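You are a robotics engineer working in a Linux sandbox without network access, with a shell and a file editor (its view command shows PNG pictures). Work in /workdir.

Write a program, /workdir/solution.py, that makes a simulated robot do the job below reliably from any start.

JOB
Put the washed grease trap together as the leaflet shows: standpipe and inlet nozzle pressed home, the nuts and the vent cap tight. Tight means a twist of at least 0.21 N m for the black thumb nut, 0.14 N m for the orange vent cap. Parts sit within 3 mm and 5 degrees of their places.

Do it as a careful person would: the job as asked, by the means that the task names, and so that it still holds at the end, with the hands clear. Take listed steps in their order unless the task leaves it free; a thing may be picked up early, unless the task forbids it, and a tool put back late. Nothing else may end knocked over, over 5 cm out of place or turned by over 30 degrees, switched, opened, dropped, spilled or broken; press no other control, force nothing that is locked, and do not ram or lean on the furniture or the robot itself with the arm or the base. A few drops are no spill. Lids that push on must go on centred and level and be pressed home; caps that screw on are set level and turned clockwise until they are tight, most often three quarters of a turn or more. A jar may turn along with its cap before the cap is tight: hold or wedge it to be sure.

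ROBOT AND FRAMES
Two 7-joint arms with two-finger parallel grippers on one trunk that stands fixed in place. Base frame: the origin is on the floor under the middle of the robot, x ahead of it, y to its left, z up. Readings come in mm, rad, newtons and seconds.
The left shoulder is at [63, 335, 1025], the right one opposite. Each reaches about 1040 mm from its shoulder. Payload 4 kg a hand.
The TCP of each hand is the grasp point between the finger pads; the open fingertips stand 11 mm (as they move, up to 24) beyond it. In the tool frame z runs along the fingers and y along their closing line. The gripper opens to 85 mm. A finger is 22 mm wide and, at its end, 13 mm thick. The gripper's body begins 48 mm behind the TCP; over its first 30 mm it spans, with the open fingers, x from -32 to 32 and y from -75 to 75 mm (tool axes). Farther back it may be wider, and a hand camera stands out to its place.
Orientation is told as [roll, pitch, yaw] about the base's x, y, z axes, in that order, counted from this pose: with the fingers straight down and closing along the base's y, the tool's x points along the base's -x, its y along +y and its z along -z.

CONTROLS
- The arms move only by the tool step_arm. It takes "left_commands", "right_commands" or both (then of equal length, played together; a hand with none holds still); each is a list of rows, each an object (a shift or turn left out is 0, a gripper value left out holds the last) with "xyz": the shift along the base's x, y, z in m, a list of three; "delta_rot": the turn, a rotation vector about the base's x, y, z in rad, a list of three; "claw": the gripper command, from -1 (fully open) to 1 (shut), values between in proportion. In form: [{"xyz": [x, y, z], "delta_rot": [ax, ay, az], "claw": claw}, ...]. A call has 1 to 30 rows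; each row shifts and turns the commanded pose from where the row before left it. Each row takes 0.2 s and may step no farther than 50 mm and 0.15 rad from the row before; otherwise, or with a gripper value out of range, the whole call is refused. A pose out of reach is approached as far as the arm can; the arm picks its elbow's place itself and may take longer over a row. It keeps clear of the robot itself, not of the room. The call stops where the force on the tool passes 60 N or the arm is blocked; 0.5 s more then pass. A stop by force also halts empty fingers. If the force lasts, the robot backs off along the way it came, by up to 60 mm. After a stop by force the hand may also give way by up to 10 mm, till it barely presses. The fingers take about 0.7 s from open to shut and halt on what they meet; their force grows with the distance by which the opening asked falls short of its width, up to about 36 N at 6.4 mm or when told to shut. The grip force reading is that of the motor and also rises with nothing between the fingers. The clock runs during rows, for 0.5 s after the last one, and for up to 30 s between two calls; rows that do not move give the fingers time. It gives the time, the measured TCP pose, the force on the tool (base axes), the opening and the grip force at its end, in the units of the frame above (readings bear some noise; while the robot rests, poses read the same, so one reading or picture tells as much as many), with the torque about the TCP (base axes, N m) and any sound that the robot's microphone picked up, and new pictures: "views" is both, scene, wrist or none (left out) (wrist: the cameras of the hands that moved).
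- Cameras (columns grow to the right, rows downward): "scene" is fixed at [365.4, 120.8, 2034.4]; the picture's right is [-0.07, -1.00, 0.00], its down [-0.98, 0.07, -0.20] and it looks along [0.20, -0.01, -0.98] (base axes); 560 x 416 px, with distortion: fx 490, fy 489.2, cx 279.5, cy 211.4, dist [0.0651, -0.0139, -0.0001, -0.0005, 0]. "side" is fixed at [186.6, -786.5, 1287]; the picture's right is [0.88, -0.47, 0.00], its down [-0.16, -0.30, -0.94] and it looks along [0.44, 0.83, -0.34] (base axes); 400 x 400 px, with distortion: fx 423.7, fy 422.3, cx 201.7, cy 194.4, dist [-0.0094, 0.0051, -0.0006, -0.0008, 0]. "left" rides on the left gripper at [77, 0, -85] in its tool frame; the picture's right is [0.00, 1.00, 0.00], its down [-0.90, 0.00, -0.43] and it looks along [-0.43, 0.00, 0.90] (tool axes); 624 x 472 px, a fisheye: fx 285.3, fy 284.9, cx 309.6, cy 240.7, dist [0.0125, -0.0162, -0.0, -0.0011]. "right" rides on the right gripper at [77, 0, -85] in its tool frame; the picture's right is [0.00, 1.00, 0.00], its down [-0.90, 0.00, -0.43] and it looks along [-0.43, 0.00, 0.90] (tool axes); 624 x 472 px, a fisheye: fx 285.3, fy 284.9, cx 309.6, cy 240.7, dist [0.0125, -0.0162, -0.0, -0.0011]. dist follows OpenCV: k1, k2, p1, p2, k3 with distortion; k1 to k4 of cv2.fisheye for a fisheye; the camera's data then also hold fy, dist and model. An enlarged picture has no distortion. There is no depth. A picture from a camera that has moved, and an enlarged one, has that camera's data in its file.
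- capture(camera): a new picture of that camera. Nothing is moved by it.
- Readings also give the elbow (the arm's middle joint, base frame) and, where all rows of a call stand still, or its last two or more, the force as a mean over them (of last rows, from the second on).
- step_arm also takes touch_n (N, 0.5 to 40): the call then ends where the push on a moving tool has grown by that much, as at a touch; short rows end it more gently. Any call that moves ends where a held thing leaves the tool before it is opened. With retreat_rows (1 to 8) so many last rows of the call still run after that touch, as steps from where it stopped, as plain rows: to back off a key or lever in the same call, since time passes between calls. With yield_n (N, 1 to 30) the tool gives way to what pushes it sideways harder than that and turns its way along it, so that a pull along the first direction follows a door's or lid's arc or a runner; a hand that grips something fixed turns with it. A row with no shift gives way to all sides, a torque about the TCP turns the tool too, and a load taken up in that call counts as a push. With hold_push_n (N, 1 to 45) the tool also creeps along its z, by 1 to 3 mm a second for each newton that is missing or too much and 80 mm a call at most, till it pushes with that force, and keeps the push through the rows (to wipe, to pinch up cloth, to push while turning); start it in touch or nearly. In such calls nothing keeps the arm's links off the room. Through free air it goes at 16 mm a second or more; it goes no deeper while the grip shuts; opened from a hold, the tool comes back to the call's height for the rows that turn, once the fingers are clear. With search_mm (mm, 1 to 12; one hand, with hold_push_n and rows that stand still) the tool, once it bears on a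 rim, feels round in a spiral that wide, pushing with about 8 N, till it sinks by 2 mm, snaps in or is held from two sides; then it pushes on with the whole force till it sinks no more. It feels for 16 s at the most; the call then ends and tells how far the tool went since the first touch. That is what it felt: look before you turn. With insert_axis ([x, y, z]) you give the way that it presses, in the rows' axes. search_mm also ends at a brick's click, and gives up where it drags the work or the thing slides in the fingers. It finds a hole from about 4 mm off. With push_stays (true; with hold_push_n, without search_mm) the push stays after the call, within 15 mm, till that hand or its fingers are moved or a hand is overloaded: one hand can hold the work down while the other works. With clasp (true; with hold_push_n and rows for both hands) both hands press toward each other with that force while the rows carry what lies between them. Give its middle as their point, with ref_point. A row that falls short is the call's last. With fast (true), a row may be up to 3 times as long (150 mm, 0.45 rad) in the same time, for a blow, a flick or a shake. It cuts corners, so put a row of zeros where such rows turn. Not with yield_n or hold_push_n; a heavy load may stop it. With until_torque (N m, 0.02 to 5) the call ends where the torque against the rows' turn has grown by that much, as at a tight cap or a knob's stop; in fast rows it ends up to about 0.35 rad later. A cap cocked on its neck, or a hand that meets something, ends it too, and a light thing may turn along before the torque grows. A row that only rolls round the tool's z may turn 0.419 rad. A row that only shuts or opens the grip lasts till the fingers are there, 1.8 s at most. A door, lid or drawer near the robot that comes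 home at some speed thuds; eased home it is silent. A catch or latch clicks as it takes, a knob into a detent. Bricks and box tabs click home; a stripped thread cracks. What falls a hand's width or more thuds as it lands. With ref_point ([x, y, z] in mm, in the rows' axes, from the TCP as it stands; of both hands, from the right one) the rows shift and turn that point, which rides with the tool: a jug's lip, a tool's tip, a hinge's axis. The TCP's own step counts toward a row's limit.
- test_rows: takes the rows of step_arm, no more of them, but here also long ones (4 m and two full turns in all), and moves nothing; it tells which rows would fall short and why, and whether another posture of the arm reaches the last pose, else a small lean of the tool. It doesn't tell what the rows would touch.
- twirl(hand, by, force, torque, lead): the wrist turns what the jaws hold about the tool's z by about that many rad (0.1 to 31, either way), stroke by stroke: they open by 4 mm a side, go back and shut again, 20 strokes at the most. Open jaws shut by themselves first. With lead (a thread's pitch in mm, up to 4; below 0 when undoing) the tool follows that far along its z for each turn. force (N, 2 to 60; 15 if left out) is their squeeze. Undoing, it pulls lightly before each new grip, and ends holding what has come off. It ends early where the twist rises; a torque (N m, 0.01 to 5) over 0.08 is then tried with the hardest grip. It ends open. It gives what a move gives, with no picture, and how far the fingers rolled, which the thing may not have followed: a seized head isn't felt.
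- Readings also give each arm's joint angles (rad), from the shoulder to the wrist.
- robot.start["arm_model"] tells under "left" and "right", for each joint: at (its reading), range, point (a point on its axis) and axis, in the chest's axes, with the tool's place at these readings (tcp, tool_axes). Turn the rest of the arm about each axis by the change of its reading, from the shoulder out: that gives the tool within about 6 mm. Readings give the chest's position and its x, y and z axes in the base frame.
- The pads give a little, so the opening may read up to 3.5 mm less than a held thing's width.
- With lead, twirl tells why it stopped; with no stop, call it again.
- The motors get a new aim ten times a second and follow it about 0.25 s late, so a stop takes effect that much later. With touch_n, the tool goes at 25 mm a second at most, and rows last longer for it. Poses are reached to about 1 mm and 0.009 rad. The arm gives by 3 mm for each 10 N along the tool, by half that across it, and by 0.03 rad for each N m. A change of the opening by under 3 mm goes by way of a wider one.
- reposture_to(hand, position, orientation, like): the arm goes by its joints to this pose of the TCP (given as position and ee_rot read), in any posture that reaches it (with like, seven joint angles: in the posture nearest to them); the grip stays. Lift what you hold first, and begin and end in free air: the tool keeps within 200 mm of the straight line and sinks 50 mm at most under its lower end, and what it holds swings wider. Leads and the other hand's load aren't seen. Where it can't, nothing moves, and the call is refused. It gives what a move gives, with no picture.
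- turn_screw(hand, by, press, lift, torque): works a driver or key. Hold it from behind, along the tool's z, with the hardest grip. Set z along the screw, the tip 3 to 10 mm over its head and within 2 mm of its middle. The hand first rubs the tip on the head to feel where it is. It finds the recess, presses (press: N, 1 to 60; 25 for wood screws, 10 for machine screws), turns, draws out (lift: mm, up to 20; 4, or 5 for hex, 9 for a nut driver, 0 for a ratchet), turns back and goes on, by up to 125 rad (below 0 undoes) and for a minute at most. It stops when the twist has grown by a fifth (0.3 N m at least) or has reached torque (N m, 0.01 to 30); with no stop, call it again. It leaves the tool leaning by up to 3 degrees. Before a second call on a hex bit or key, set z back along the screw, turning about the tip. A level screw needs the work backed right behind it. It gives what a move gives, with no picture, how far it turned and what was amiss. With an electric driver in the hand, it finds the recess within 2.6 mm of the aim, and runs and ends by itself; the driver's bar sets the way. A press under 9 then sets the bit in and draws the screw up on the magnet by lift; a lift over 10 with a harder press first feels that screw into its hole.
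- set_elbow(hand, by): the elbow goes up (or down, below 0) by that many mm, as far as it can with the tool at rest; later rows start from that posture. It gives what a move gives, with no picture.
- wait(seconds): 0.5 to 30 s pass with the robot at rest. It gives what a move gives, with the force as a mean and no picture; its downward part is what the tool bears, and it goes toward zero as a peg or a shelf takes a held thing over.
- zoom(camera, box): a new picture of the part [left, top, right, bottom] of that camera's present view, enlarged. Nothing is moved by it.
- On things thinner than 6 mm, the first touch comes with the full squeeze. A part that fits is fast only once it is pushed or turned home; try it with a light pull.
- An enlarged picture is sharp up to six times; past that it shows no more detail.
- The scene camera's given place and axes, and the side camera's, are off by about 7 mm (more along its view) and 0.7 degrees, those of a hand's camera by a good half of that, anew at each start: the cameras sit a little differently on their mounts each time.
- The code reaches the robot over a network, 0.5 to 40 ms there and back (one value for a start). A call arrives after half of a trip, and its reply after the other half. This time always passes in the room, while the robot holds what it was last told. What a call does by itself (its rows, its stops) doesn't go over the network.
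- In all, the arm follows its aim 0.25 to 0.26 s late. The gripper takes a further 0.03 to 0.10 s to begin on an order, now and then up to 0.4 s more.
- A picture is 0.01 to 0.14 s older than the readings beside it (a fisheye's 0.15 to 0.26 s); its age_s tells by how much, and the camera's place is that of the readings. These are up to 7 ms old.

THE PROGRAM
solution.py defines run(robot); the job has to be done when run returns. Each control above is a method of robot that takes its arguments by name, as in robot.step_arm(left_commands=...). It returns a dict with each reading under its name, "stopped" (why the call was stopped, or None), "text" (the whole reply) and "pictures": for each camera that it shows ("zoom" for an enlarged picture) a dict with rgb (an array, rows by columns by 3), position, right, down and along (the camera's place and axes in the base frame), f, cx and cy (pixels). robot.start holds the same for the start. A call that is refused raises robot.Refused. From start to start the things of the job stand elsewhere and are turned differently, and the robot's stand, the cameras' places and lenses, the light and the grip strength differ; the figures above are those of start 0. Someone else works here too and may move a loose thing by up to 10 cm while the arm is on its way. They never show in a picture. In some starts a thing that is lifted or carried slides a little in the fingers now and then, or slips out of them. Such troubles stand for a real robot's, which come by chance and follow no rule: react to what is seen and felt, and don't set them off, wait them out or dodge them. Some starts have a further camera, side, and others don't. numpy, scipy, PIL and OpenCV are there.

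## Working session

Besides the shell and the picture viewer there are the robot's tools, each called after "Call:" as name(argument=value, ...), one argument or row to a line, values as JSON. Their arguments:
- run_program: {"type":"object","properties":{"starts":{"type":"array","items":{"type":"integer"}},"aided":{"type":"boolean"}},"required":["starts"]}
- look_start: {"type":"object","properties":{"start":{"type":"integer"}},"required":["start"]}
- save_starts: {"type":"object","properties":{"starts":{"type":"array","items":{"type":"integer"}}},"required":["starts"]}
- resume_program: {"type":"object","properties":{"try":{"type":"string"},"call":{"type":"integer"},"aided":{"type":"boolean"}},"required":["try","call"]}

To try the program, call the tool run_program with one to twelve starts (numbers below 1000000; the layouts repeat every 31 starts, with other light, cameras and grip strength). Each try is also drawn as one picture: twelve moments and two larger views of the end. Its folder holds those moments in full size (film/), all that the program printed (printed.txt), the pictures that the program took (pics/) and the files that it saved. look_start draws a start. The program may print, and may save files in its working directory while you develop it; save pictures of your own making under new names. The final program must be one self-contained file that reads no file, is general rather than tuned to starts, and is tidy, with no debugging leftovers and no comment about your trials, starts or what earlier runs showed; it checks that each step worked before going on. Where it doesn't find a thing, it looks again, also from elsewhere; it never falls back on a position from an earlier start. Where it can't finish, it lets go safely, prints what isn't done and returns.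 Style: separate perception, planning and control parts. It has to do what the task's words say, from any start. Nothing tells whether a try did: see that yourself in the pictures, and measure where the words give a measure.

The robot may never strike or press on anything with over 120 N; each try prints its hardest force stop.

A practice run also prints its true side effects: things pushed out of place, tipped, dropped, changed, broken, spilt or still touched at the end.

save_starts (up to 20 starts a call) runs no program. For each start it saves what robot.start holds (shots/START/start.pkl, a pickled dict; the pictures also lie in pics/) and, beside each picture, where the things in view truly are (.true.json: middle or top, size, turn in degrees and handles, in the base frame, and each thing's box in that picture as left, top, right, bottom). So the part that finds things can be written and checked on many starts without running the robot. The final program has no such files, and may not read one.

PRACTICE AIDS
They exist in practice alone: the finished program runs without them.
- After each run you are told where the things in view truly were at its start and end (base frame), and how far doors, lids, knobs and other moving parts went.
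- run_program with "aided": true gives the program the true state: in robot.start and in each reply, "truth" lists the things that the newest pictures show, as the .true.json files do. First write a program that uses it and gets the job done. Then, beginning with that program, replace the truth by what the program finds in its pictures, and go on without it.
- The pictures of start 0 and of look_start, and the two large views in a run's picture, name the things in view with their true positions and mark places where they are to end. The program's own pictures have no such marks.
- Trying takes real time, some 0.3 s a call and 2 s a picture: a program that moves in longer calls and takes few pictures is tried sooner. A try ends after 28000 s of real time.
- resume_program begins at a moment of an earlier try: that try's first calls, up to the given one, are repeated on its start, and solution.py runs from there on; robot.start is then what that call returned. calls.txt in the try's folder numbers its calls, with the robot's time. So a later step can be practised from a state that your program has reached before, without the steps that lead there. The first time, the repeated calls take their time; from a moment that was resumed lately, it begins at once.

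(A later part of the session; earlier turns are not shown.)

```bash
            slack = max(0.0, -arm.twist_about(thing.frame[:3, 3]))
            held = turn(middle - 27 * DEG, 0.035, until_torque=share * thread.twist + slack)
            arm.grip(kind.grip.loose)
            proofs += bool(held and "torque" in held)
            if proofs == 2:
                break
        thing.frame = level(*thing.frame[:2, 3], height)
        arm.move(arm.reach.drawn_in(raised(arm.aim, 25)), 8)
        if not proofs:
            raise Failure(f"the {kind.name} does not get tight")
        return arm

    def check(self, arm, thing, step):
        """Looks at the tank and at a part that was put in; raises unless it is in its place."""
        arm.grip(FULL_OPENING)
        base = self.world.base()
        goal = base.frame @ step.place
        top = apply(goal, [0, 0, thing.kind.height])
        tools = [lookout(arm.reach, top, 210, lean * DEG, swing * DEG)
                 for lean, swing in ((15, 20), (40, -20))]
        views = [self.view_from(arm, tool, thing) for tool in tools if tool is not None]
        found = self.locate(views, thing, standing(thing.kind, 3, 3))
        thing.frame = found.frame if found.good(0.4) else thing.frame
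        if thing.kind is not LID:
            middle = apply(base.frame, [0, 0, base.kind.spot[2]])
            self.track_base(arm, [self.view_from(arm, lookout(arm.reach, middle, 280, 20 * DEG),
                                                 base)])
        off = length((thing.frame - self.world.base().frame @ step.place)[:3, 3])
        if not found.good(0.4, 0) or off > 3.5:
            raise Missing(thing, "is not seen in its place")

    def do(self, step):
        """Does one step of the leaflet, in a few attempts if need be."""
        for attempts_left in range(4, -1, -1):
            try:
                thing = self.choose(step.kind, self.world.base().frame @ step.place)
                arm = self.bring(thing, step)
                if step.thread:
                    arm = self.screw(thing, step)
                self.check(arm, thing, step)
                thing.fitted = True
                return
            except Missing as missing:
                if not attempts_left:
                    raise
                print(f"{missing}; looking again")
                self.find_again(missing.thing)
            except Failure as failure:
                if not attempts_left:
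                    raise
                print(f"{failure}; trying again")


def run(robot):
    fitter = Fitter(robot)
    fitter.find_tank()
    fitter.note_fixtures(fitter.survey())
    for step in STEPS:
        fitter.do(step)
    for arm in fitter.arms.values():
        fitter.park(arm)
E
cat > dev/d1.py <<'E'


# ---- dev hooks
import pickle, time
def _d(F): return f"({F[0,3]:.1f},{F[1,3]:.1f},{F[2,3]:.1f}) y{yaw_of(F)/DEG:.1f} t{tilt_of(F)/DEG:.1f}"
_LOG=open('log.txt','w'); _T0=time.time(); _L=[None]; _V=[]
def _p(*a):
    print(f"{_L[0].latest['time_s'] if _L[0] else 0:.0f}/{time.time()-_T0:.0f} c{getattr(_L[0],'n',0)}",*a,file=_LOG,flush=True)
def _vd(v): return dict(pic=v.data,cam=[n for n,c in _E[0].cameras.items() if c is v.camera][0],err=v.camera.error.copy(),gains=v.camera.gains,screens=[(s.frame,s.half,s.round) for s in v.screens])
_E=[None]
def _wrap(owner,name,after):
    f=getattr(owner,name) if not isinstance(owner,dict) else owner[name]
    def g(*a,**k):
        r=f(*a,**k); after(r,*a,**k); return r
    if isinstance(owner,dict): owner[name]=g
    else: setattr(owner,name,g)
def _call(r,self,control,**k):
    _L[0]=self; self.n=getattr(self,'n',0)+1
    if 'truth' in r and r['truth'] and r.get('pictures'): self.truth=r['truth']
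    t=[l for l in r['text'].split('\n') if l.startswith(('heard','left hand','right hand','stopped','the left','the right'))]
    if t and not (len(t)==1 and 'torque grew' in t[0] and 0): _p('   #',control,[q for q in k if 'commands' not in q],' '.join(t)[:170])
_wrap(Link,'call',_call)
_wrap(Eyes,'__init__',lambda r,s,l:_E.__setitem__(0,s))
def _tr(kind,F):
    key=kind.name.replace('lid','trap lid').replace('vent ','').replace('blue tray','blue draining')
    c=apply(F,[0,0,{'tank':72}.get(kind.name,kind.height/2)])
    ts=[t for t in getattr(_L[0],'truth',[]) if key in t['name']]
    if not ts: return ''
    t=min(ts,key=lambda t:length(np.array(t['centre'])-c))
    return f" | err {np.round(c-t['centre'],1)}"+(f" y{wrap(kind.symmetry*(yaw_of(F)-t['yaw']*DEG))/DEG/kind.symmetry:.1f}" if kind.symmetry else '')+f" t{t['tilt']}"
def _loc(r,self,views,thing,freedom,**k):
    import sys
    who=sys._getframe(2).f_code.co_name
    _V.append(1); n=len(_V)
    if _SAVE:
        o=self.world.solids(without=thing)
        pickle.dump(dict(views=[_vd(v.behind(o)) for v in views],kind=thing.kind.name,start=thing.frame,frame=r.frame,freedom=freedom,opts=k,who=who),open(f'fit{n:03d}.pkl','wb'))
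    _p(f' fit{n} {who} {thing.kind.name} {_d(r.frame)} s{r.support:.2f} n{r.count} d{np.round((r.frame-thing.frame)[:3,3],1)}'+_tr(thing.kind,r.frame))
_SAVE=True
_wrap(Mover,'locate',_loc)
def _srch(r,views,kind,places,*a,**k):
    _p(f' search {kind.name}:',[f'{_d(f.frame)} s{f.support:.2f} n{f.count}' for f in r])
_wrap(globals(),'search',_srch)
_wrap(globals(),'calibrate',lambda r,views,t:_p(' calib',_d(r.frame),r.support,len(views),_tr(TANK,r.frame),[np.round(_E[0].cameras[h].error/[1,1,1,DEG,DEG,DEG],2) for h in HANDS]))
_wrap(globals(),'plan_transfer',lambda r,re,w,t,f,g,e:_p('PLAN',t.kind.name,_d(f),'->',_d(g),r and f"{r.hand} head {wrap(yaw_of(f)+r.grasp.heading)/DEG:.0f} lean {r.grasp.lean/DEG:.0f} cant {r.grasp.cant/DEG:.0f} end {wrap(yaw_of(g)+r.grasp.heading+r.spin)/DEG:.0f} m{r.grasp.merit:.0f}"))
_wrap(globals(),'plan_stroke',lambda r,*a:_p('STROKE',r and f"{r.hand} lean {r.lean/DEG:.0f} {r.first/DEG:.0f}..{r.last/DEG:.0f}"))
_wrap(Fitter,'lower',lambda r,s,arm,g,f:_p(f'  lower gap {r:.1f} xy {np.round((arm.load.frame-g)[:2,3],1)} F',arm.reading('ft_force')))
_wrap(Fitter,'pick',lambda r,s,arm,t,g:_p(f'  picked w {arm.opening} f {arm.reading("grasp_force")}'))
def _sv(r,self,*a):
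    pickle.dump([_vd(v) for v in r],open(f'survey{self.link.n}.pkl','wb'))
_wrap(Scout,'survey',_sv)
_print=print
def print(*a,**k):
    if 'file' in k: return _print(*a,**k)
    _print(*a); _p('!!',*a)
E
dev/build.sh dev/d1.py && echo ok
```

```text
ok
```

Call:
run_program(
  starts=[1],
  aided=true,
)

```text
start 1: the program crashed; ended at 728 s after 425 calls; force stops 0; side effects: none; picture: runs/019_start1/film.png
truly, at the start (base frame, mm): steel grease trap tank middle [599.0, 16.0, 912.0], turned -93.0 degrees; green baffle middle [582.0, -193.0, 901.0], turned -90.0 degrees; yellow baffle middle [582.0, -283.0, 901.0], turned -90.0 degrees; green baffle middle [582.0, -238.0, 901.0], turned -90.0 degrees; red siphon bell middle [654.0, -513.0, 866.0], turned 173.0 degrees; steel strainer basket middle [732.0, -250.0, 875.0], turned 0.0 degrees; grey trap lid middle [710.0, 365.0, 859.0], turned -90.0 degrees; white standpipe middle [741.0, -361.0, 888.0], turned -61.0 degrees; black thumb nut middle [511.0, 297.0, 852.0], turned 102.0 degrees; black thumb nut middle [540.0, 354.0, 852.0], turned -108.0 degrees; black thumb nut middle [566.0, 476.0, 852.0], turned 24.0 degrees; black thumb nut middle [615.0, 605.0, 848.0], turned 87.0 degrees; blue inlet nozzle middle [558.0, -338.0, 871.0], turned 77.0 degrees; orange vent cap middle [550.0, 587.0, 849.0], turned -168.0 degrees
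truly, at the end (base frame, mm): steel grease trap tank middle [599.0, 16.0, 912.0], turned -93.0 degrees; green baffle middle [566.0, -188.0, 905.0], turned -89.0 degrees; yellow baffle middle [618.0, -258.0, 871.0], turned 180.0 degrees; green baffle middle [602.0, 50.0, 904.0], turned -93.0 degrees; red siphon bell middle [654.0, -513.0, 866.0], turned 173.0 degrees; steel strainer basket middle [733.0, -248.0, 875.0], turned 0.0 degrees; grey trap lid middle [710.0, 365.0, 859.0], turned -90.0 degrees; white standpipe middle [740.0, -360.0, 888.0], turned -61.0 degrees; black thumb nut middle [511.0, 297.0, 852.0], turned 102.0 degrees; black thumb nut middle [540.0, 354.0, 852.0], turned -108.0 degrees; black thumb nut middle [566.0, 476.0, 852.0], turned 24.0 degrees; black thumb nut middle [615.0, 605.0, 848.0], turned 87.0 degrees; blue inlet nozzle middle [553.0, -337.0, 871.0], turned 77.0 degrees; orange vent cap middle [550.0, 587.0, 849.0], turned -168.0 degrees; grey draining tray middle [641.0, -293.0, 857.0], turned -90.0 degrees; grease trap leaflet middle [883.0, -10.0, 973.0], turned -90.0 degrees
the green baffle does not go into its place; trying again
the green baffle is not where it was; looking again
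the yellow baffle does not go into its place; trying again
the yellow baffle does not go into its place; trying again
the yellow baffle is not where it was; looking again
the yellow baffle does not go into its place; trying again
Traceback (most recent call last):
  File "solution.py", line 1644, in run
    fitter.do(step)
    ~~~~~~~~~^^^^^^
  File "solution.py", line 1622, in do
    arm = self.bring(thing, step)
  File "solution.py", line 1548, in bring
    arm = self.carry(thing, transfer, lambda arm: self.insert(arm, step, transfer.spin))
  File "solution.py", line 1524, in carry
    self.pick(arm, thing, transfer.grasp)
    ~~~~~~~~~^^^^^^^^^^^^^^^^^^^^^^^^^^^^
  File "solution.py", line 1660, in g
    r=f(*a,**k); after(r,*a,**k); return r
  File "solution.py", line 1445, in pick
    self.reach_round(arm, thing, lambda frame: grasp.tool(kind, frame))
    ~~~~~~~~~~~~~~~~^^^^^^^^^^^^^^^^^^^^^^^^^^^^^^^^^^^^^^^^^^^^^^^^^^^
  File "solution.py", line 1430, in reach_round
    raise Missing(thing, "is not where it was")
<run_path>.Missing: the yellow baffle is not where it was
```

```bash
cd /workdir; cat runs/019_start1/log.txt | head -200; wc -l dev/*.py
```

```text
19/17 c10  search tank: ['(595.1,17.9,842.0) y-93.1 t0.0 s0.99 n186']
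36/29 c17  search tank: ['(606.7,16.6,840.0) y-93.4 t0.0 s0.71 n262']
123/81 c62  calib (599.5,16.1,840.0) y-93.7 t0.0 0.9488151658767773 14  | err [0.5 0.1 0. ] y-0.7 t0 [array([ 5.05,  2.93, -0.97, -0.31, -0.04,  0.16]), array([ 0.2 ,  1.2 ,  9.99,  0.09, -0.17,  0.04])]
178/508 c96  search lid: ['(711.2,365.0,843.7) y-90.2 t0.0 s0.93 n815']
178/516 c96  search yellow baffle: ['(584.2,-280.5,844.2) y89.8 t0.0 s0.56 n590']
178/528 c96  search green baffle: ['(582.8,-191.5,838.9) y89.1 t0.0 s0.59 n624', '(582.4,-237.3,843.3) y89.6 t0.0 s0.56 n482']
178/582 c96  search strainer basket: ['(733.6,-250.5,842.7) y-0.5 t0.0 s0.82 n496']
178/590 c96  search standpipe: ['(742.5,-361.4,844.8) y0.0 t0.0 s0.84 n519']
178/596 c96  search siphon bell: ['(653.8,-513.4,840.0) y0.0 t0.0 s0.97 n337']
178/601 c96  search inlet nozzle: ['(558.9,-337.5,844.1) y0.0 t0.0 s0.91 n307']
178/605 c96  search vent cap: ['(551.4,587.5,840.5) y0.0 t0.0 s0.98 n123']
178/613 c96  search thumb nut: ['(617.0,604.5,842.1) y0.0 t0.0 s0.98 n186', '(567.5,476.6,844.0) y0.0 t0.0 s0.98 n124', '(541.1,354.6,843.0) y0.0 t0.0 s0.95 n108', '(511.6,297.3,843.8) y0.0 t0.0 s0.91 n109']
178/618 c96  search blue tray: ['(651.8,365.2,843.2) y89.7 t0.0 s0.83 n1414']
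178/627 c96  search leaflet: ['(788.9,-11.9,846.2) y-90.2 t0.0 s0.71 n885']
178/627 c96 PLAN green baffle (582.8,-191.5,838.9) y89.1 t0.0 -> (601.6,50.0,847.0) y-93.7 t0.0 right head -1 lean 20 cant 0 end -4 m34
214/644 c100  fit1 reach_round green baffle (595.0,-193.8,839.5) y90.5 t0.0 s0.80 n149 d[12.3 -2.4  0.6] | err [13.  -0.8 -4. ] y0.5 t2
219/648 c104  fit2 reach_round green baffle (600.1,-193.6,842.8) y90.4 t0.0 s0.71 n242 d[5.1 0.2 3.3] | err [18.1 -0.6 -0.7] y0.4 t2
219/648 c104  fit3 reach_round green baffle (601.1,-193.6,842.8) y90.1 t0.0 s0.75 n137 d[ 1.  -0.   0.1] | err [19.1 -0.6 -0.7] y0.1 t2
223/651 c108   picked w 3.8 f 29.8
227/657 c111  fit4 look_at_load green baffle (595.1,52.0,1005.3) y86.8 t0.5 s0.76 n132 d[-5.9  0.1  1.5] | err [13.3 -0.4  0.8] y-0.2 t0
229/659 c113  fit5 track_base tank (599.9,16.5,840.0) y-93.7 t0.0 s1.00 n186 d[0.4 0.4 0. ] | err [0.9 0.5 0. ] y-0.7 t0
231/662 c116  fit6 look_at_load green baffle (598.4,53.1,974.5) y86.2 t0.9 s0.60 n172 d[-3.1  0.6 -0.3] | err [10.9 -0.6 -0.1] y0.2 t1
239/671 c126    # step_arm ['touch_n'] stopped in row 5 (right hand): the force on the tool changed by as much as was asked; the commanded pose now lies on the row's line, as far along as the tool got
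239/671 c126   lower gap 118.6 xy [-0.1 -1.4] F [0.2, -0.1, -0.3]
246/678 c127    # step_arm ['hold_push_n', 'search_mm', 'insert_axis'] the right tool went since the first touch: [7.0, 0.0, -15.3] stopped in row 5 (right hand): it sank and bears again, or is held from two sides; the commanded pose is now 
247/680 c128    # step_arm ['touch_n'] stopped in row 4 (right hand): the force on the tool changed by as much as was asked; the commanded pose now lies on the row's line, as far along as the tool got
247/680 c128   lower gap 101.0 xy [-8.  -1.5] F [0.3, -0.5, 0.7]
250/683 c131  fit7 look_at_load green baffle (599.7,50.7,1002.2) y86.4 t0.5 s0.70 n117 d[-0.9  0.  -1.2] | err [14.2 -0.4 -3.3] y-0.6 t7
251/685 c133  fit8 track_base tank (599.9,16.3,840.0) y-93.7 t0.0 s0.99 n186 d[ 0.  -0.2  0. ] | err [0.9 0.3 0. ] y-0.7 t0
253/689 c136  fit9 look_at_load green baffle (601.2,50.4,971.8) y86.5 t0.2 s0.71 n115 d[-0.7 -0.2 -1.2] | err [13.4 -0.7 -4.7] y-0.5 t7
260/696 c143    # step_arm ['touch_n'] stopped in row 10 (right hand): the force on the tool changed by as much as was asked; the commanded pose now lies on the row's line, as far along as the tool got
260/696 c143   lower gap 106.3 xy [ 1.4 -0.4] F [-0.4, -0.1, -0.2]
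267/703 c144    # step_arm ['hold_push_n', 'search_mm', 'insert_axis'] the right tool went since the first touch: [8.4, 0.4, -10.9] stopped in row 5 (right hand): it sank and bears again, or is held from two sides; the commanded pose is now 
268/705 c145    # step_arm ['touch_n'] stopped in row 5 (right hand): the force on the tool changed by as much as was asked; the commanded pose now lies on the row's line, as far along as the tool got
268/705 c145   lower gap 91.8 xy [ 1.8 -1.5] F [-0.6, -0.2, -0.8]
270/708 c148  fit10 look_at_load green baffle (600.8,51.6,1002.8) y86.6 t0.1 s0.62 n116 d[-0.7 -0.1 -1.1] | err [17.8 -1.5 -7.7] y-0.4 t15
272/710 c150  fit11 track_base tank (600.1,16.4,840.0) y-93.6 t0.0 s1.00 n177 d[0.2 0.1 0. ] | err [1.1 0.4 0. ] y-0.6 t0
274/714 c153  fit12 look_at_load green baffle (600.4,51.6,972.1) y86.5 t0.8 s0.44 n164 d[-1.4  0.2 -1.2] | err [17.1 -1.7 -9.4] y-0.5 t15
279/719 c156    # step_arm ['touch_n'] stopped in row 15 (right hand): the force on the tool changed by as much as was asked; the commanded pose now lies on the row's line, as far along as the tool got
279/719 c156   lower gap 97.0 xy [-0.5  0.3] F [0.8, -0.2, -1.3]
286/726 c157    # step_arm ['hold_push_n', 'search_mm', 'insert_axis'] the right tool went since the first touch: [3.5, 2.3, -7.2] stopped in row 5 (right hand): it sank and bears again, or is held from two sides; the commanded pose is now t
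287/728 c158    # step_arm ['touch_n'] stopped in row 5 (right hand): the force on the tool changed by as much as was asked; the commanded pose now lies on the row's line, as far along as the tool got
287/728 c158   lower gap 86.7 xy [0.9 2.7] F [0.1, -0.9, 0.2]
292/734 c161  fit13 look_at_load green baffle (598.6,-192.7,878.0) y90.0 t0.3 s0.71 n115 d[-0.9 -0.  -0.7] | err [ 22.    0.2 -13.5] y-0.0 t24
297/739 c164    # step_arm ['touch_n'] stopped in row 12 (right hand): the force on the tool changed by as much as was asked; the commanded pose now lies on the row's line, as far along as the tool got
297/739 c164   lower gap 10.2 xy [0.3 0.3] F [0.3, -0.2, -0.4]
299/740 c166 !! the green baffle does not go into its place; trying again
299/741 c166 PLAN green baffle (599.5,-193.7,853.1) y90.4 t0.0 -> (602.2,50.3,847.0) y-93.6 t0.0 right head 0 lean 20 cant 0 end -4 m35
302/744 c170  fit14 reach_round green baffle (616.6,-193.3,854.0) y91.2 t0.0 s0.49 n167 d[17.1  0.4  0.9] | err [50.6 -1.3  6.5] y0.2 t5
302/744 c170 !! the green baffle is not where it was; looking again
310/755 c177  search green baffle: []
310/755 c177 PLAN green baffle (582.4,-237.3,843.3) y89.6 t0.0 -> (602.2,50.3,847.0) y-93.6 t0.0 right head -0 lean 20 cant 0 end -4 m34
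320/761 c181  fit15 reach_round green baffle (582.1,-237.5,843.3) y89.8 t0.0 s0.61 n166 d[-0.3 -0.2 -0. ] | err [ 0.1  0.5 -0.2] y-0.2 t2
324/765 c185  fit16 reach_round green baffle (582.2,-237.7,843.5) y89.8 t0.0 s0.67 n297 d[ 0.  -0.1  0.2] | err [ 0.2  0.3 -0. ] y-0.2 t2
324/765 c185  fit17 reach_round green baffle (582.2,-237.7,843.7) y89.9 t0.0 s0.76 n131 d[ 0.  -0.   0.3] | err [0.2 0.3 0.2] y-0.1 t2
328/769 c188   picked w 4.0 f 29.9
333/775 c191  fit18 look_at_load green baffle (600.7,49.6,1001.8) y86.1 t0.5 s0.94 n122 d[ 0.3 -0.4 -0.7] | err [ 0.1 -0.5 -0.7] y0.1 t0
334/777 c193  fit19 track_base tank (600.0,16.4,840.0) y-93.7 t0.0 s1.00 n186 d[-0.1  0.   0. ] | err [1.  0.4 0. ] y-0.7 t0
336/780 c196  fit20 look_at_load green baffle (601.7,50.2,971.4) y86.1 t0.5 s0.94 n122 d[ 0.6 -0.1 -1.8] | err [ 0.2  0.1 -2.1] y0.1 t1
350/795 c201    # step_arm ['touch_n'] stopped in row 22 (right hand): the force on the tool changed by as much as was asked; the commanded pose now lies on the row's line, as far along as the tool got
350/795 c201   lower gap -0.7 xy [-0.1 -0.1] F [-1.1, -0.2, 0.1]
363/805 c210  fit21 check green baffle (602.0,50.0,847.4) y86.3 t0.0 s0.79 n375 d[-0.1 -0.2  1.1] | err [-0.   0.   0.9] y-0.7 t0
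366/809 c213  fit22 track_base tank (599.3,16.2,840.0) y-93.7 t0.0 s0.99 n145 d[-0.6 -0.2  0. ] | err [0.3 0.2 0. ] y-0.7 t0
366/809 c213 PLAN yellow baffle (584.2,-280.5,844.2) y89.8 t0.0 -> (599.1,12.2,847.0) y-93.7 t0.0 right head -0 lean 15 cant 0 end -4 m35
372/813 c217  fit23 reach_round yellow baffle (581.8,-281.9,843.9) y91.7 t0.0 s0.59 n113 d[-2.4 -1.3 -0.3] | err [-0.2  0.1  0.4] y1.7 t3
377/817 c221  fit24 reach_round yellow baffle (581.0,-280.0,848.2) y89.7 t0.0 s0.77 n189 d[-0.8  1.9  4.3] | err [-1.   2.   4.7] y-0.3 t3
377/817 c221  fit25 reach_round yellow baffle (580.7,-280.1,848.7) y89.6 t0.0 s0.97 n76 d[-0.4 -0.2  0.5] | err [-1.3  1.9  5.2] y-0.4 t3
380/820 c224   picked w 3.9 f 29.9
385/826 c227  fit26 look_at_load yellow baffle (598.8,12.0,998.1) y86.3 t0.9 s0.95 n66 d[-0.7 -0.3 -2.5] | err [-1.3 -0.1  1.6] y0.3 t1
386/828 c229  fit27 track_base tank (600.1,16.2,840.0) y-93.7 t0.0 s0.98 n186 d[0.8 0.  0. ] | err [1.1 0.2 0. ] y-0.7 t0
388/831 c232  fit28 look_at_load yellow baffle (599.8,12.7,970.8) y86.2 t0.7 s0.97 n66 d[-0.5 -0.1 -1.9] | err [-1.6 -0.3  0.3] y0.2 t0
392/835 c235    # step_arm ['touch_n'] stopped in row 6 (right hand): the force on the tool changed by as much as was asked; the commanded pose now lies on the row's line, as far along as the tool got
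392/835 c235   lower gap 117.6 xy [ 1.  -0.2] F [-0.3, -0.6, 0.3]
409/857 c236    # step_arm ['hold_push_n', 'search_mm', 'insert_axis'] the right tool went since the first touch: [3.9, -4.3, -6.8]
410/858 c237    # step_arm ['touch_n'] stopped in row 4 (right hand): the force on the tool changed by as much as was asked; the commanded pose now lies on the row's line, as far along as the tool got
410/858 c237   lower gap 108.4 xy [ 2.8 -4.4] F [-0.5, -0.2, -0.8]
412/862 c240  fit29 look_at_load yellow baffle (599.7,11.1,1003.7) y86.4 t0.6 s0.95 n65 d[ 0.3 -0.2  1.2] | err [-8.7  0.5  0.2] y0.4 t10
413/864 c242  fit30 track_base tank (600.1,16.0,840.0) y-93.7 t0.0 s0.98 n186 d[-0.  -0.1  0. ] | err [1.1 0.  0. ] y-0.7 t0
416/867 c245  fit31 look_at_load yellow baffle (601.4,11.6,974.1) y86.4 t0.7 s0.95 n64 d[ 0.7 -0.1  0.4] | err [-8.1  0.1  0.6] y0.4 t9
421/873 c250    # step_arm ['touch_n'] stopped in row 10 (right hand): the force on the tool changed by as much as was asked; the commanded pose now lies on the row's line, as far along as the tool got
421/873 c250   lower gap 110.1 xy [0.1 0.6] F [-1.3, 0.1, 0.9]
436/891 c251    # step_arm ['hold_push_n', 'search_mm', 'insert_axis'] the right tool went since the first touch: [-2.6, 3.0, -19.8] stopped in row 5 (right hand): it sank and bears again, or is held from two sides; the commanded pose is now
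437/893 c252    # step_arm ['touch_n'] stopped in row 5 (right hand): the force on the tool changed by as much as was asked; the commanded pose now lies on the row's line, as far along as the tool got
437/893 c252   lower gap 89.3 xy [14.9  4.9] F [0.0, 0.1, -0.1]
440/897 c255  fit32 look_at_load yellow baffle (597.4,10.6,1003.8) y86.7 t0.7 s0.95 n62 d[-0.8 -0.   2. ] | err [-15.2   1.    1.3] y-0.3 t15
441/899 c257  fit33 track_base tank (599.6,16.0,840.0) y-93.8 t0.0 s0.98 n186 d[-0.5 -0.   0. ] | err [ 0.6 -0.   0. ] y-0.8 t0
444/903 c260  fit34 look_at_load yellow baffle (600.2,10.7,973.6) y86.4 t0.6 s0.93 n61 d[ 1.7 -0.2  0.9] | err [-14.3   1.    3.1] y0.4 t15
448/907 c263    # step_arm ['touch_n'] stopped in row 11 (right hand): the force on the tool changed by as much as was asked; the commanded pose now lies on the row's line, as far along as the tool got
448/907 c263   lower gap 106.5 xy [ 0.2 -0.4] F [0.1, 0.6, 1.0]
462/924 c264    # step_arm ['hold_push_n', 'search_mm', 'insert_axis'] the right tool went since the first touch: [3.0, 5.0, -19.6] stopped in row 5 (right hand): it sank and bears again, or is held from two sides; the commanded pose is now 
465/928 c265    # step_arm ['touch_n'] stopped in row 13 (right hand): the force on the tool changed by as much as was asked; the commanded pose now lies on the row's line, as far along as the tool got
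465/928 c265   lower gap 63.4 xy [4.6 4.8] F [-0.4, -0.3, 0.0]
471/934 c268  fit35 look_at_load yellow baffle (583.2,-281.2,890.3) y89.4 t1.3 s0.93 n58 d[ 2.4 -0.   4.6] | err [-25.1   0.8   1.8] y0.4 t32
474/939 c272    # step_arm ['touch_n'] stopped in row 6 (right hand): the force on the tool changed by as much as was asked; the commanded pose now lies on the row's line, as far along as the tool got
474/939 c272   lower gap 24.6 xy [ 0.5 -0.1] F [0.0, -0.1, 0.8]
477/941 c274 !! the yellow baffle does not go into its place; trying again
477/941 c274 PLAN yellow baffle (581.5,-280.3,872.9) y89.8 t0.0 -> (599.4,12.0,847.0) y-93.8 t0.0 right head -0 lean 15 cant 0 end -4 m35
480/944 c278  fit36 reach_round yellow baffle (583.2,-280.6,871.2) y89.3 t0.0 s0.69 n113 d[ 1.8 -0.3 -1.7] | err [-37.8   0.4   6.7] y-0.7 t22
484/948 c282  fit37 reach_round yellow baffle (584.5,-280.5,864.3) y89.3 t0.0 s0.78 n199 d[ 1.3  0.  -6.9] | err [-36.5   0.5  -0.2] y-0.7 t22
484/948 c282  fit38 reach_round yellow baffle (584.5,-280.4,864.1) y89.3 t0.0 s0.87 n86 d[ 0.   0.1 -0.2] | err [-36.5   0.6  -0.4] y-0.7 t22
487/951 c285   picked w 4.0 f 30.1
492/958 c288  fit39 look_at_load yellow baffle (599.9,11.5,1001.3) y85.4 t0.8 s0.94 n65 d[ 1.4 -0.2 -0.1] | err [-35.8   3.4  -0.2] y0.4 t22
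493/961 c290  fit40 track_base tank (599.7,16.1,840.0) y-93.7 t0.0 s0.97 n186 d[0.1 0.1 0. ] | err [0.7 0.1 0. ] y-0.7 t0
496/965 c293  fit41 look_at_load yellow baffle (600.9,12.7,972.6) y85.8 t1.0 s0.92 n66 d[ 1.5 -0.1 -0.3] | err [-35.1   2.8   0.1] y-0.2 t21
501/972 c295    # step_arm ['touch_n'] stopped in row 22 (right hand): the force on the tool changed by as much as was asked; the commanded pose now lies on the row's line, as far along as the tool got
501/972 c295   lower gap 77.8 xy [ 0.  -0.2] F [-0.4, -0.7, 1.0]
518/999 c296    # step_arm ['hold_push_n', 'search_mm', 'insert_axis'] the right tool went since the first touch: [-4.5, -2.3, -5.7]
520/1001 c297    # step_arm ['touch_n'] stopped in row 5 (right hand): the force on the tool changed by as much as was asked; the commanded pose now lies on the row's line, as far along as the tool got
520/1001 c297   lower gap 67.0 xy [-7.3 -1.5] F [-1.4, -1.0, -0.4]
522/1005 c300  fit42 look_at_load yellow baffle (601.6,11.4,1004.4) y86.8 t1.3 s0.91 n65 d[ 2.7 -0.3  2.3] | err [-38.7   2.7  -2.1] y-0.2 t28
524/1008 c302  fit43 track_base tank (599.9,16.0,840.0) y-93.7 t0.0 s0.97 n186 d[ 0.2 -0.1  0. ] | err [0.9 0.  0. ] y-0.7 t0
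526/1012 c305  fit44 look_at_load yellow baffle (601.8,11.8,974.1) y86.4 t1.3 s0.94 n64 d[ 2.1 -0.2  1.3] | err [-37.4   2.   -0.4] y0.4 t26
536/1025 c313    # step_arm ['touch_n'] stopped in row 23 (right hand): the force on the tool changed by as much as was asked; the commanded pose now lies on the row's line, as far along as the tool got
536/1025 c313   lower gap 76.0 xy [-0.5  0.5] F [-0.6, 0.0, 1.5]
554/1051 c314    # step_arm ['hold_push_n', 'search_mm', 'insert_axis'] the right tool went since the first touch: [-3.4, 4.7, -4.5]
555/1054 c315    # step_arm ['touch_n'] stopped in row 5 (right hand): the force on the tool changed by as much as was asked; the commanded pose now lies on the row's line, as far along as the tool got
555/1054 c315   lower gap 66.3 xy [-4.7  4.4] F [-0.7, -0.2, 1.6]
558/1058 c318  fit45 look_at_load yellow baffle (601.5,12.0,1004.1) y86.5 t1.4 s0.79 n62 d[ 2.6 -0.3  3.1] | err [-39.9   2.3  -2.4] y0.5 t32
559/1061 c320  fit46 track_base tank (599.9,16.1,840.0) y-93.7 t0.0 s0.99 n186 d[-0.   0.1  0. ] | err [0.9 0.1 0. ] y-0.7 t0
561/1064 c323  fit47 look_at_load yellow baffle (601.0,11.5,974.1) y86.4 t0.9 s0.90 n61 d[2.2 0.  1.9] | err [-39.9   2.8   1.6] y0.4 t30
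570/1073 c328    # step_arm ['touch_n'] stopped in row 22 (right hand): the force on the tool changed by as much as was asked; the commanded pose now lies on the row's line, as far along as the tool got
570/1073 c328   lower gap 76.9 xy [0.1 0.5] F [-0.6, 0.1, -0.2]
580/1087 c329    # step_arm ['hold_push_n', 'search_mm', 'insert_axis'] the right tool went since the first touch: [-7.5, -2.0, -7.3] stopped in row 5 (right hand): it sank and bears again, or is held from two sides; the commanded pose is now
582/1089 c330    # step_arm ['touch_n'] stopped in row 4 (right hand): the force on the tool changed by as much as was asked; the commanded pose now lies on the row's line, as far along as the tool got
582/1089 c330   lower gap 68.7 xy [-3.  -1.5] F [-0.1, -0.7, 0.5]
587/1096 c333  fit48 look_at_load yellow baffle (587.2,-280.9,900.8) y89.6 t1.2 s0.79 n61 d[ 2.2 -0.1  1.7] | err [-39.9   0.6   2.2] y0.6 t31
593/1103 c338    # step_arm ['touch_n'] stopped in row 12 (right hand): the force on the tool changed by as much as was asked; the commanded pose now lies on the row's line, as far along as the tool got
593/1103 c338   lower gap 8.9 xy [-0.2  0.6] F [-0.8, -0.5, 0.4]
595/1104 c340 !! the yellow baffle does not go into its place; trying again
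595/1105 c340 PLAN yellow baffle (584.5,-279.9,873.1) y89.6 t0.0 -> (599.6,12.1,847.0) y-93.7 t0.0 right head -0 lean 15 cant 0 end -4 m35
599/1107 c344  fit49 reach_round yellow baffle (578.1,-283.5,873.4) y89.9 t0.0 s0.42 n171 d[-6.4 -3.6  0.3] | err [-69.9   1.5  20.9] y1.9 t8
599/1107 c344 !! the yellow baffle is not where it was; looking again
607/1116 c351  search yellow baffle: ['(641.6,-286.2,854.4) y89.1 t0.0 s0.51 n350']
607/1116 c351 PLAN yellow baffle (641.6,-286.2,854.4) y89.1 t0.0 -> (599.6,12.1,847.0) y-93.7 t0.0 right head -1 lean 15 cant 0 end -4 m35
616/1121 c355  fit50 reach_round yellow baffle (640.5,-284.6,854.3) y85.8 t0.0 s0.53 n113 d[-1.2  1.6 -0.1] | err [-7.5  0.4  1.8] y-2.2 t8
620/1125 c359  fit51 reach_round yellow baffle (639.7,-286.4,860.0) y87.8 t0.0 s0.76 n188 d[-0.7 -1.7  5.7] | err [-8.3 -1.4  7.5] y-0.2 t8
620/1125 c359  fit52 reach_round yellow baffle (639.7,-286.5,860.1) y88.0 t0.0 s1.00 n75 d[ 0.  -0.1  0.1] | err [-8.3 -1.5  7.6] y-0.0 t8
623/1127 c362   picked w 3.7 f 30.0
628/1133 c365  fit53 look_at_load yellow baffle (597.8,11.5,1000.3) y85.9 t0.3 s0.92 n65 d[ 0.1 -0.6 -2.1] | err [-7.9  0.5  5.8] y-0.1 t8
629/1135 c367  fit54 track_base tank (599.8,16.1,840.0) y-93.7 t0.0 s0.98 n186 d[-0.   0.1  0. ] | err [0.8 0.1 0. ] y-0.7 t0
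632/1139 c370  fit55 look_at_load yellow baffle (598.6,12.6,972.6) y85.9 t0.2 s0.94 n65 d[ 0.6 -0.1 -1.1] | err [-8.2  0.5  4.1] y-0.1 t8
638/1145 c377    # step_arm ['touch_n'] stopped in row 8 (right hand): the force on the tool changed by as much as was asked; the commanded pose now lies on the row's line, as far along as the tool got
638/1145 c377   lower gap 114.1 xy [-0.7  0.4] F [0.1, -0.4, 0.8]
649/1160 c378    # step_arm ['hold_push_n', 'search_mm', 'insert_axis'] the right tool went since the first touch: [4.1, -1.9, -5.9] stopped in row 5 (right hand): it sank and bears again, or is held from two sides; the commanded pose is now 
650/1162 c379    # step_arm ['touch_n'] stopped in row 4 (right hand): the force on the tool changed by as much as was asked; the commanded pose now lies on the row's line, as far along as the tool got
650/1162 c379   lower gap 106.9 xy [4.8 0.3] F [0.2, 0.3, 1.3]
652/1167 c382  fit56 look_at_load yellow baffle (598.8,11.5,1001.1) y86.4 t0.1 s0.94 n65 d[0.3 0.  0. ] | err [-12.3   0.6   2.6] y0.4 t12
654/1169 c384  fit57 track_base tank (599.9,16.5,840.0) y-93.7 t0.0 s0.97 n186 d[0.1 0.4 0. ] | err [0.9 0.5 0. ] y-0.7 t0
656/1173 c387  fit58 look_at_load yellow baffle (600.2,11.9,972.9) y86.3 t0.5 s0.95 n65 d[ 1.1 -0.1 -0.1] | err [-11.2   1.    3.4] y0.3 t12
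660/1179 c390    # step_arm ['touch_n'] stopped in row 10 (right hand): the force on the tool changed by as much as was asked; the commanded pose now lies on the row's line, as far along as the tool got
660/1179 c390   lower gap 109.2 xy [0.5 1.2] F [-0.9, -0.2, 1.5]
674/1203 c391    # step_arm ['hold_push_n', 'search_mm', 'insert_axis'] the right tool went since the first touch: [0.1, -1.3, -17.7] stopped in row 5 (right hand): it sank and bears again, or is held from two sides; the commanded pose is now
678/1210 c392    # step_arm ['touch_n'] stopped in row 16 (right hand): the force on the tool changed by as much as was asked; the commanded pose now lies on the row's line, as far along as the tool got
678/1210 c392   lower gap 62.4 xy [ 6.2 -1.7] F [0.1, -0.2, -1.3]
680/1215 c395  fit59 look_at_load yellow baffle (600.9,13.1,1006.1) y86.9 t1.4 s0.95 n63 d[ 2.9 -0.4  4.3] | err [-24.6   1.    0.6] y-0.1 t31
682/1218 c397  fit60 track_base tank (600.0,16.2,840.0) y-93.7 t0.0 s0.97 n186 d[ 0.1 -0.3  0. ] | err [1.  0.2 0. ] y-0.7 t0
684/1222 c400  fit61 look_at_load yellow baffle (601.0,13.0,975.5) y86.4 t1.2 s0.95 n62 d[ 2.6 -0.2  2.7] | err [-23.3   1.9   5. ] y0.4 t29
696/1231 c409    # step_arm ['touch_n'] stopped in row 26 (right hand): the force on the tool changed by as much as was asked; the commanded pose now lies on the row's line, as far along as the tool got
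696/1231 c409   lower gap 67.8 xy [1.1 0.3] F [-0.7, -0.4, -0.2]
711/1246 c410    # step_arm ['hold_push_n', 'search_mm', 'insert_axis'] the right tool went since the first touch: [-14.0, 0.8, -23.2] stopped in row 5 (right hand): it sank and bears again, or is held from two sides; the commanded pose is no
712/1247 c411    # step_arm ['touch_n'] stopped in row 4 (right hand): the force on the tool changed by as much as was asked; the commanded pose now lies on the row's line, as far along as the tool got
712/1247 c411   lower gap 44.8 xy [3.9 0.6] F [-1.5, -0.7, 0.6]
718/1253 c414  fit62 look_at_load yellow baffle (642.3,-287.2,901.2) y87.7 t1.9 s0.88 n59 d[ 2.9 -0.1  5. ] | err [-31.6   1.1   2.6] y-0.3 t42
723/1258 c419    # step_arm ['touch_n'] stopped in row 6 (right hand): the force on the tool changed by as much as was asked; the commanded pose now lies on the row's line, as far along as the tool got
723/1258 c419   lower gap 23.7 xy [ 0.7 -0.3] F [-0.6, 0.2, 0.6]
725/1260 c421 !! the yellow baffle does not go into its place; trying again
725/1260 c421 PLAN yellow baffle (640.2,-286.5,884.1) y87.8 t0.0 -> (599.7,12.2,847.0) y-93.7 t0.0 right head -2 lean 15 cant 0 end -4 m35
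728/1263 c425  fit63 reach_round yellow baffle (640.3,-286.0,884.0) y85.3 t0.0 s0.08 n109 d[ 0.   0.6 -0.2] | err [ 22.3 -28.   70.5] y85.3 t96
   55 dev/d1.py
   63 dev/m0.py
   21 dev/m1.py
   19 dev/m2.py
    8 dev/m3.py
   16 dev/m4.py
   14 dev/m5.py
   28 dev/m6.py
   29 dev/m7.py
    7 dev/m8.py
   12 dev/m9.py
   12 dev/mont.py
  109 dev/p1_geom.py
  210 dev/p2_shapes.py
  386 dev/p3_see.py
   99 dev/p4_kin.py
  217 dev/p5_plan.py
  149 dev/p6_ctrl.py
  476 dev/p7_job.py
   25 dev/tools.py
   40 dev/x0.py
    2 dev/x1.py
   26 dev/x2.py
   24 dev/x3.py
   37 dev/xh.py
 2084 total
```

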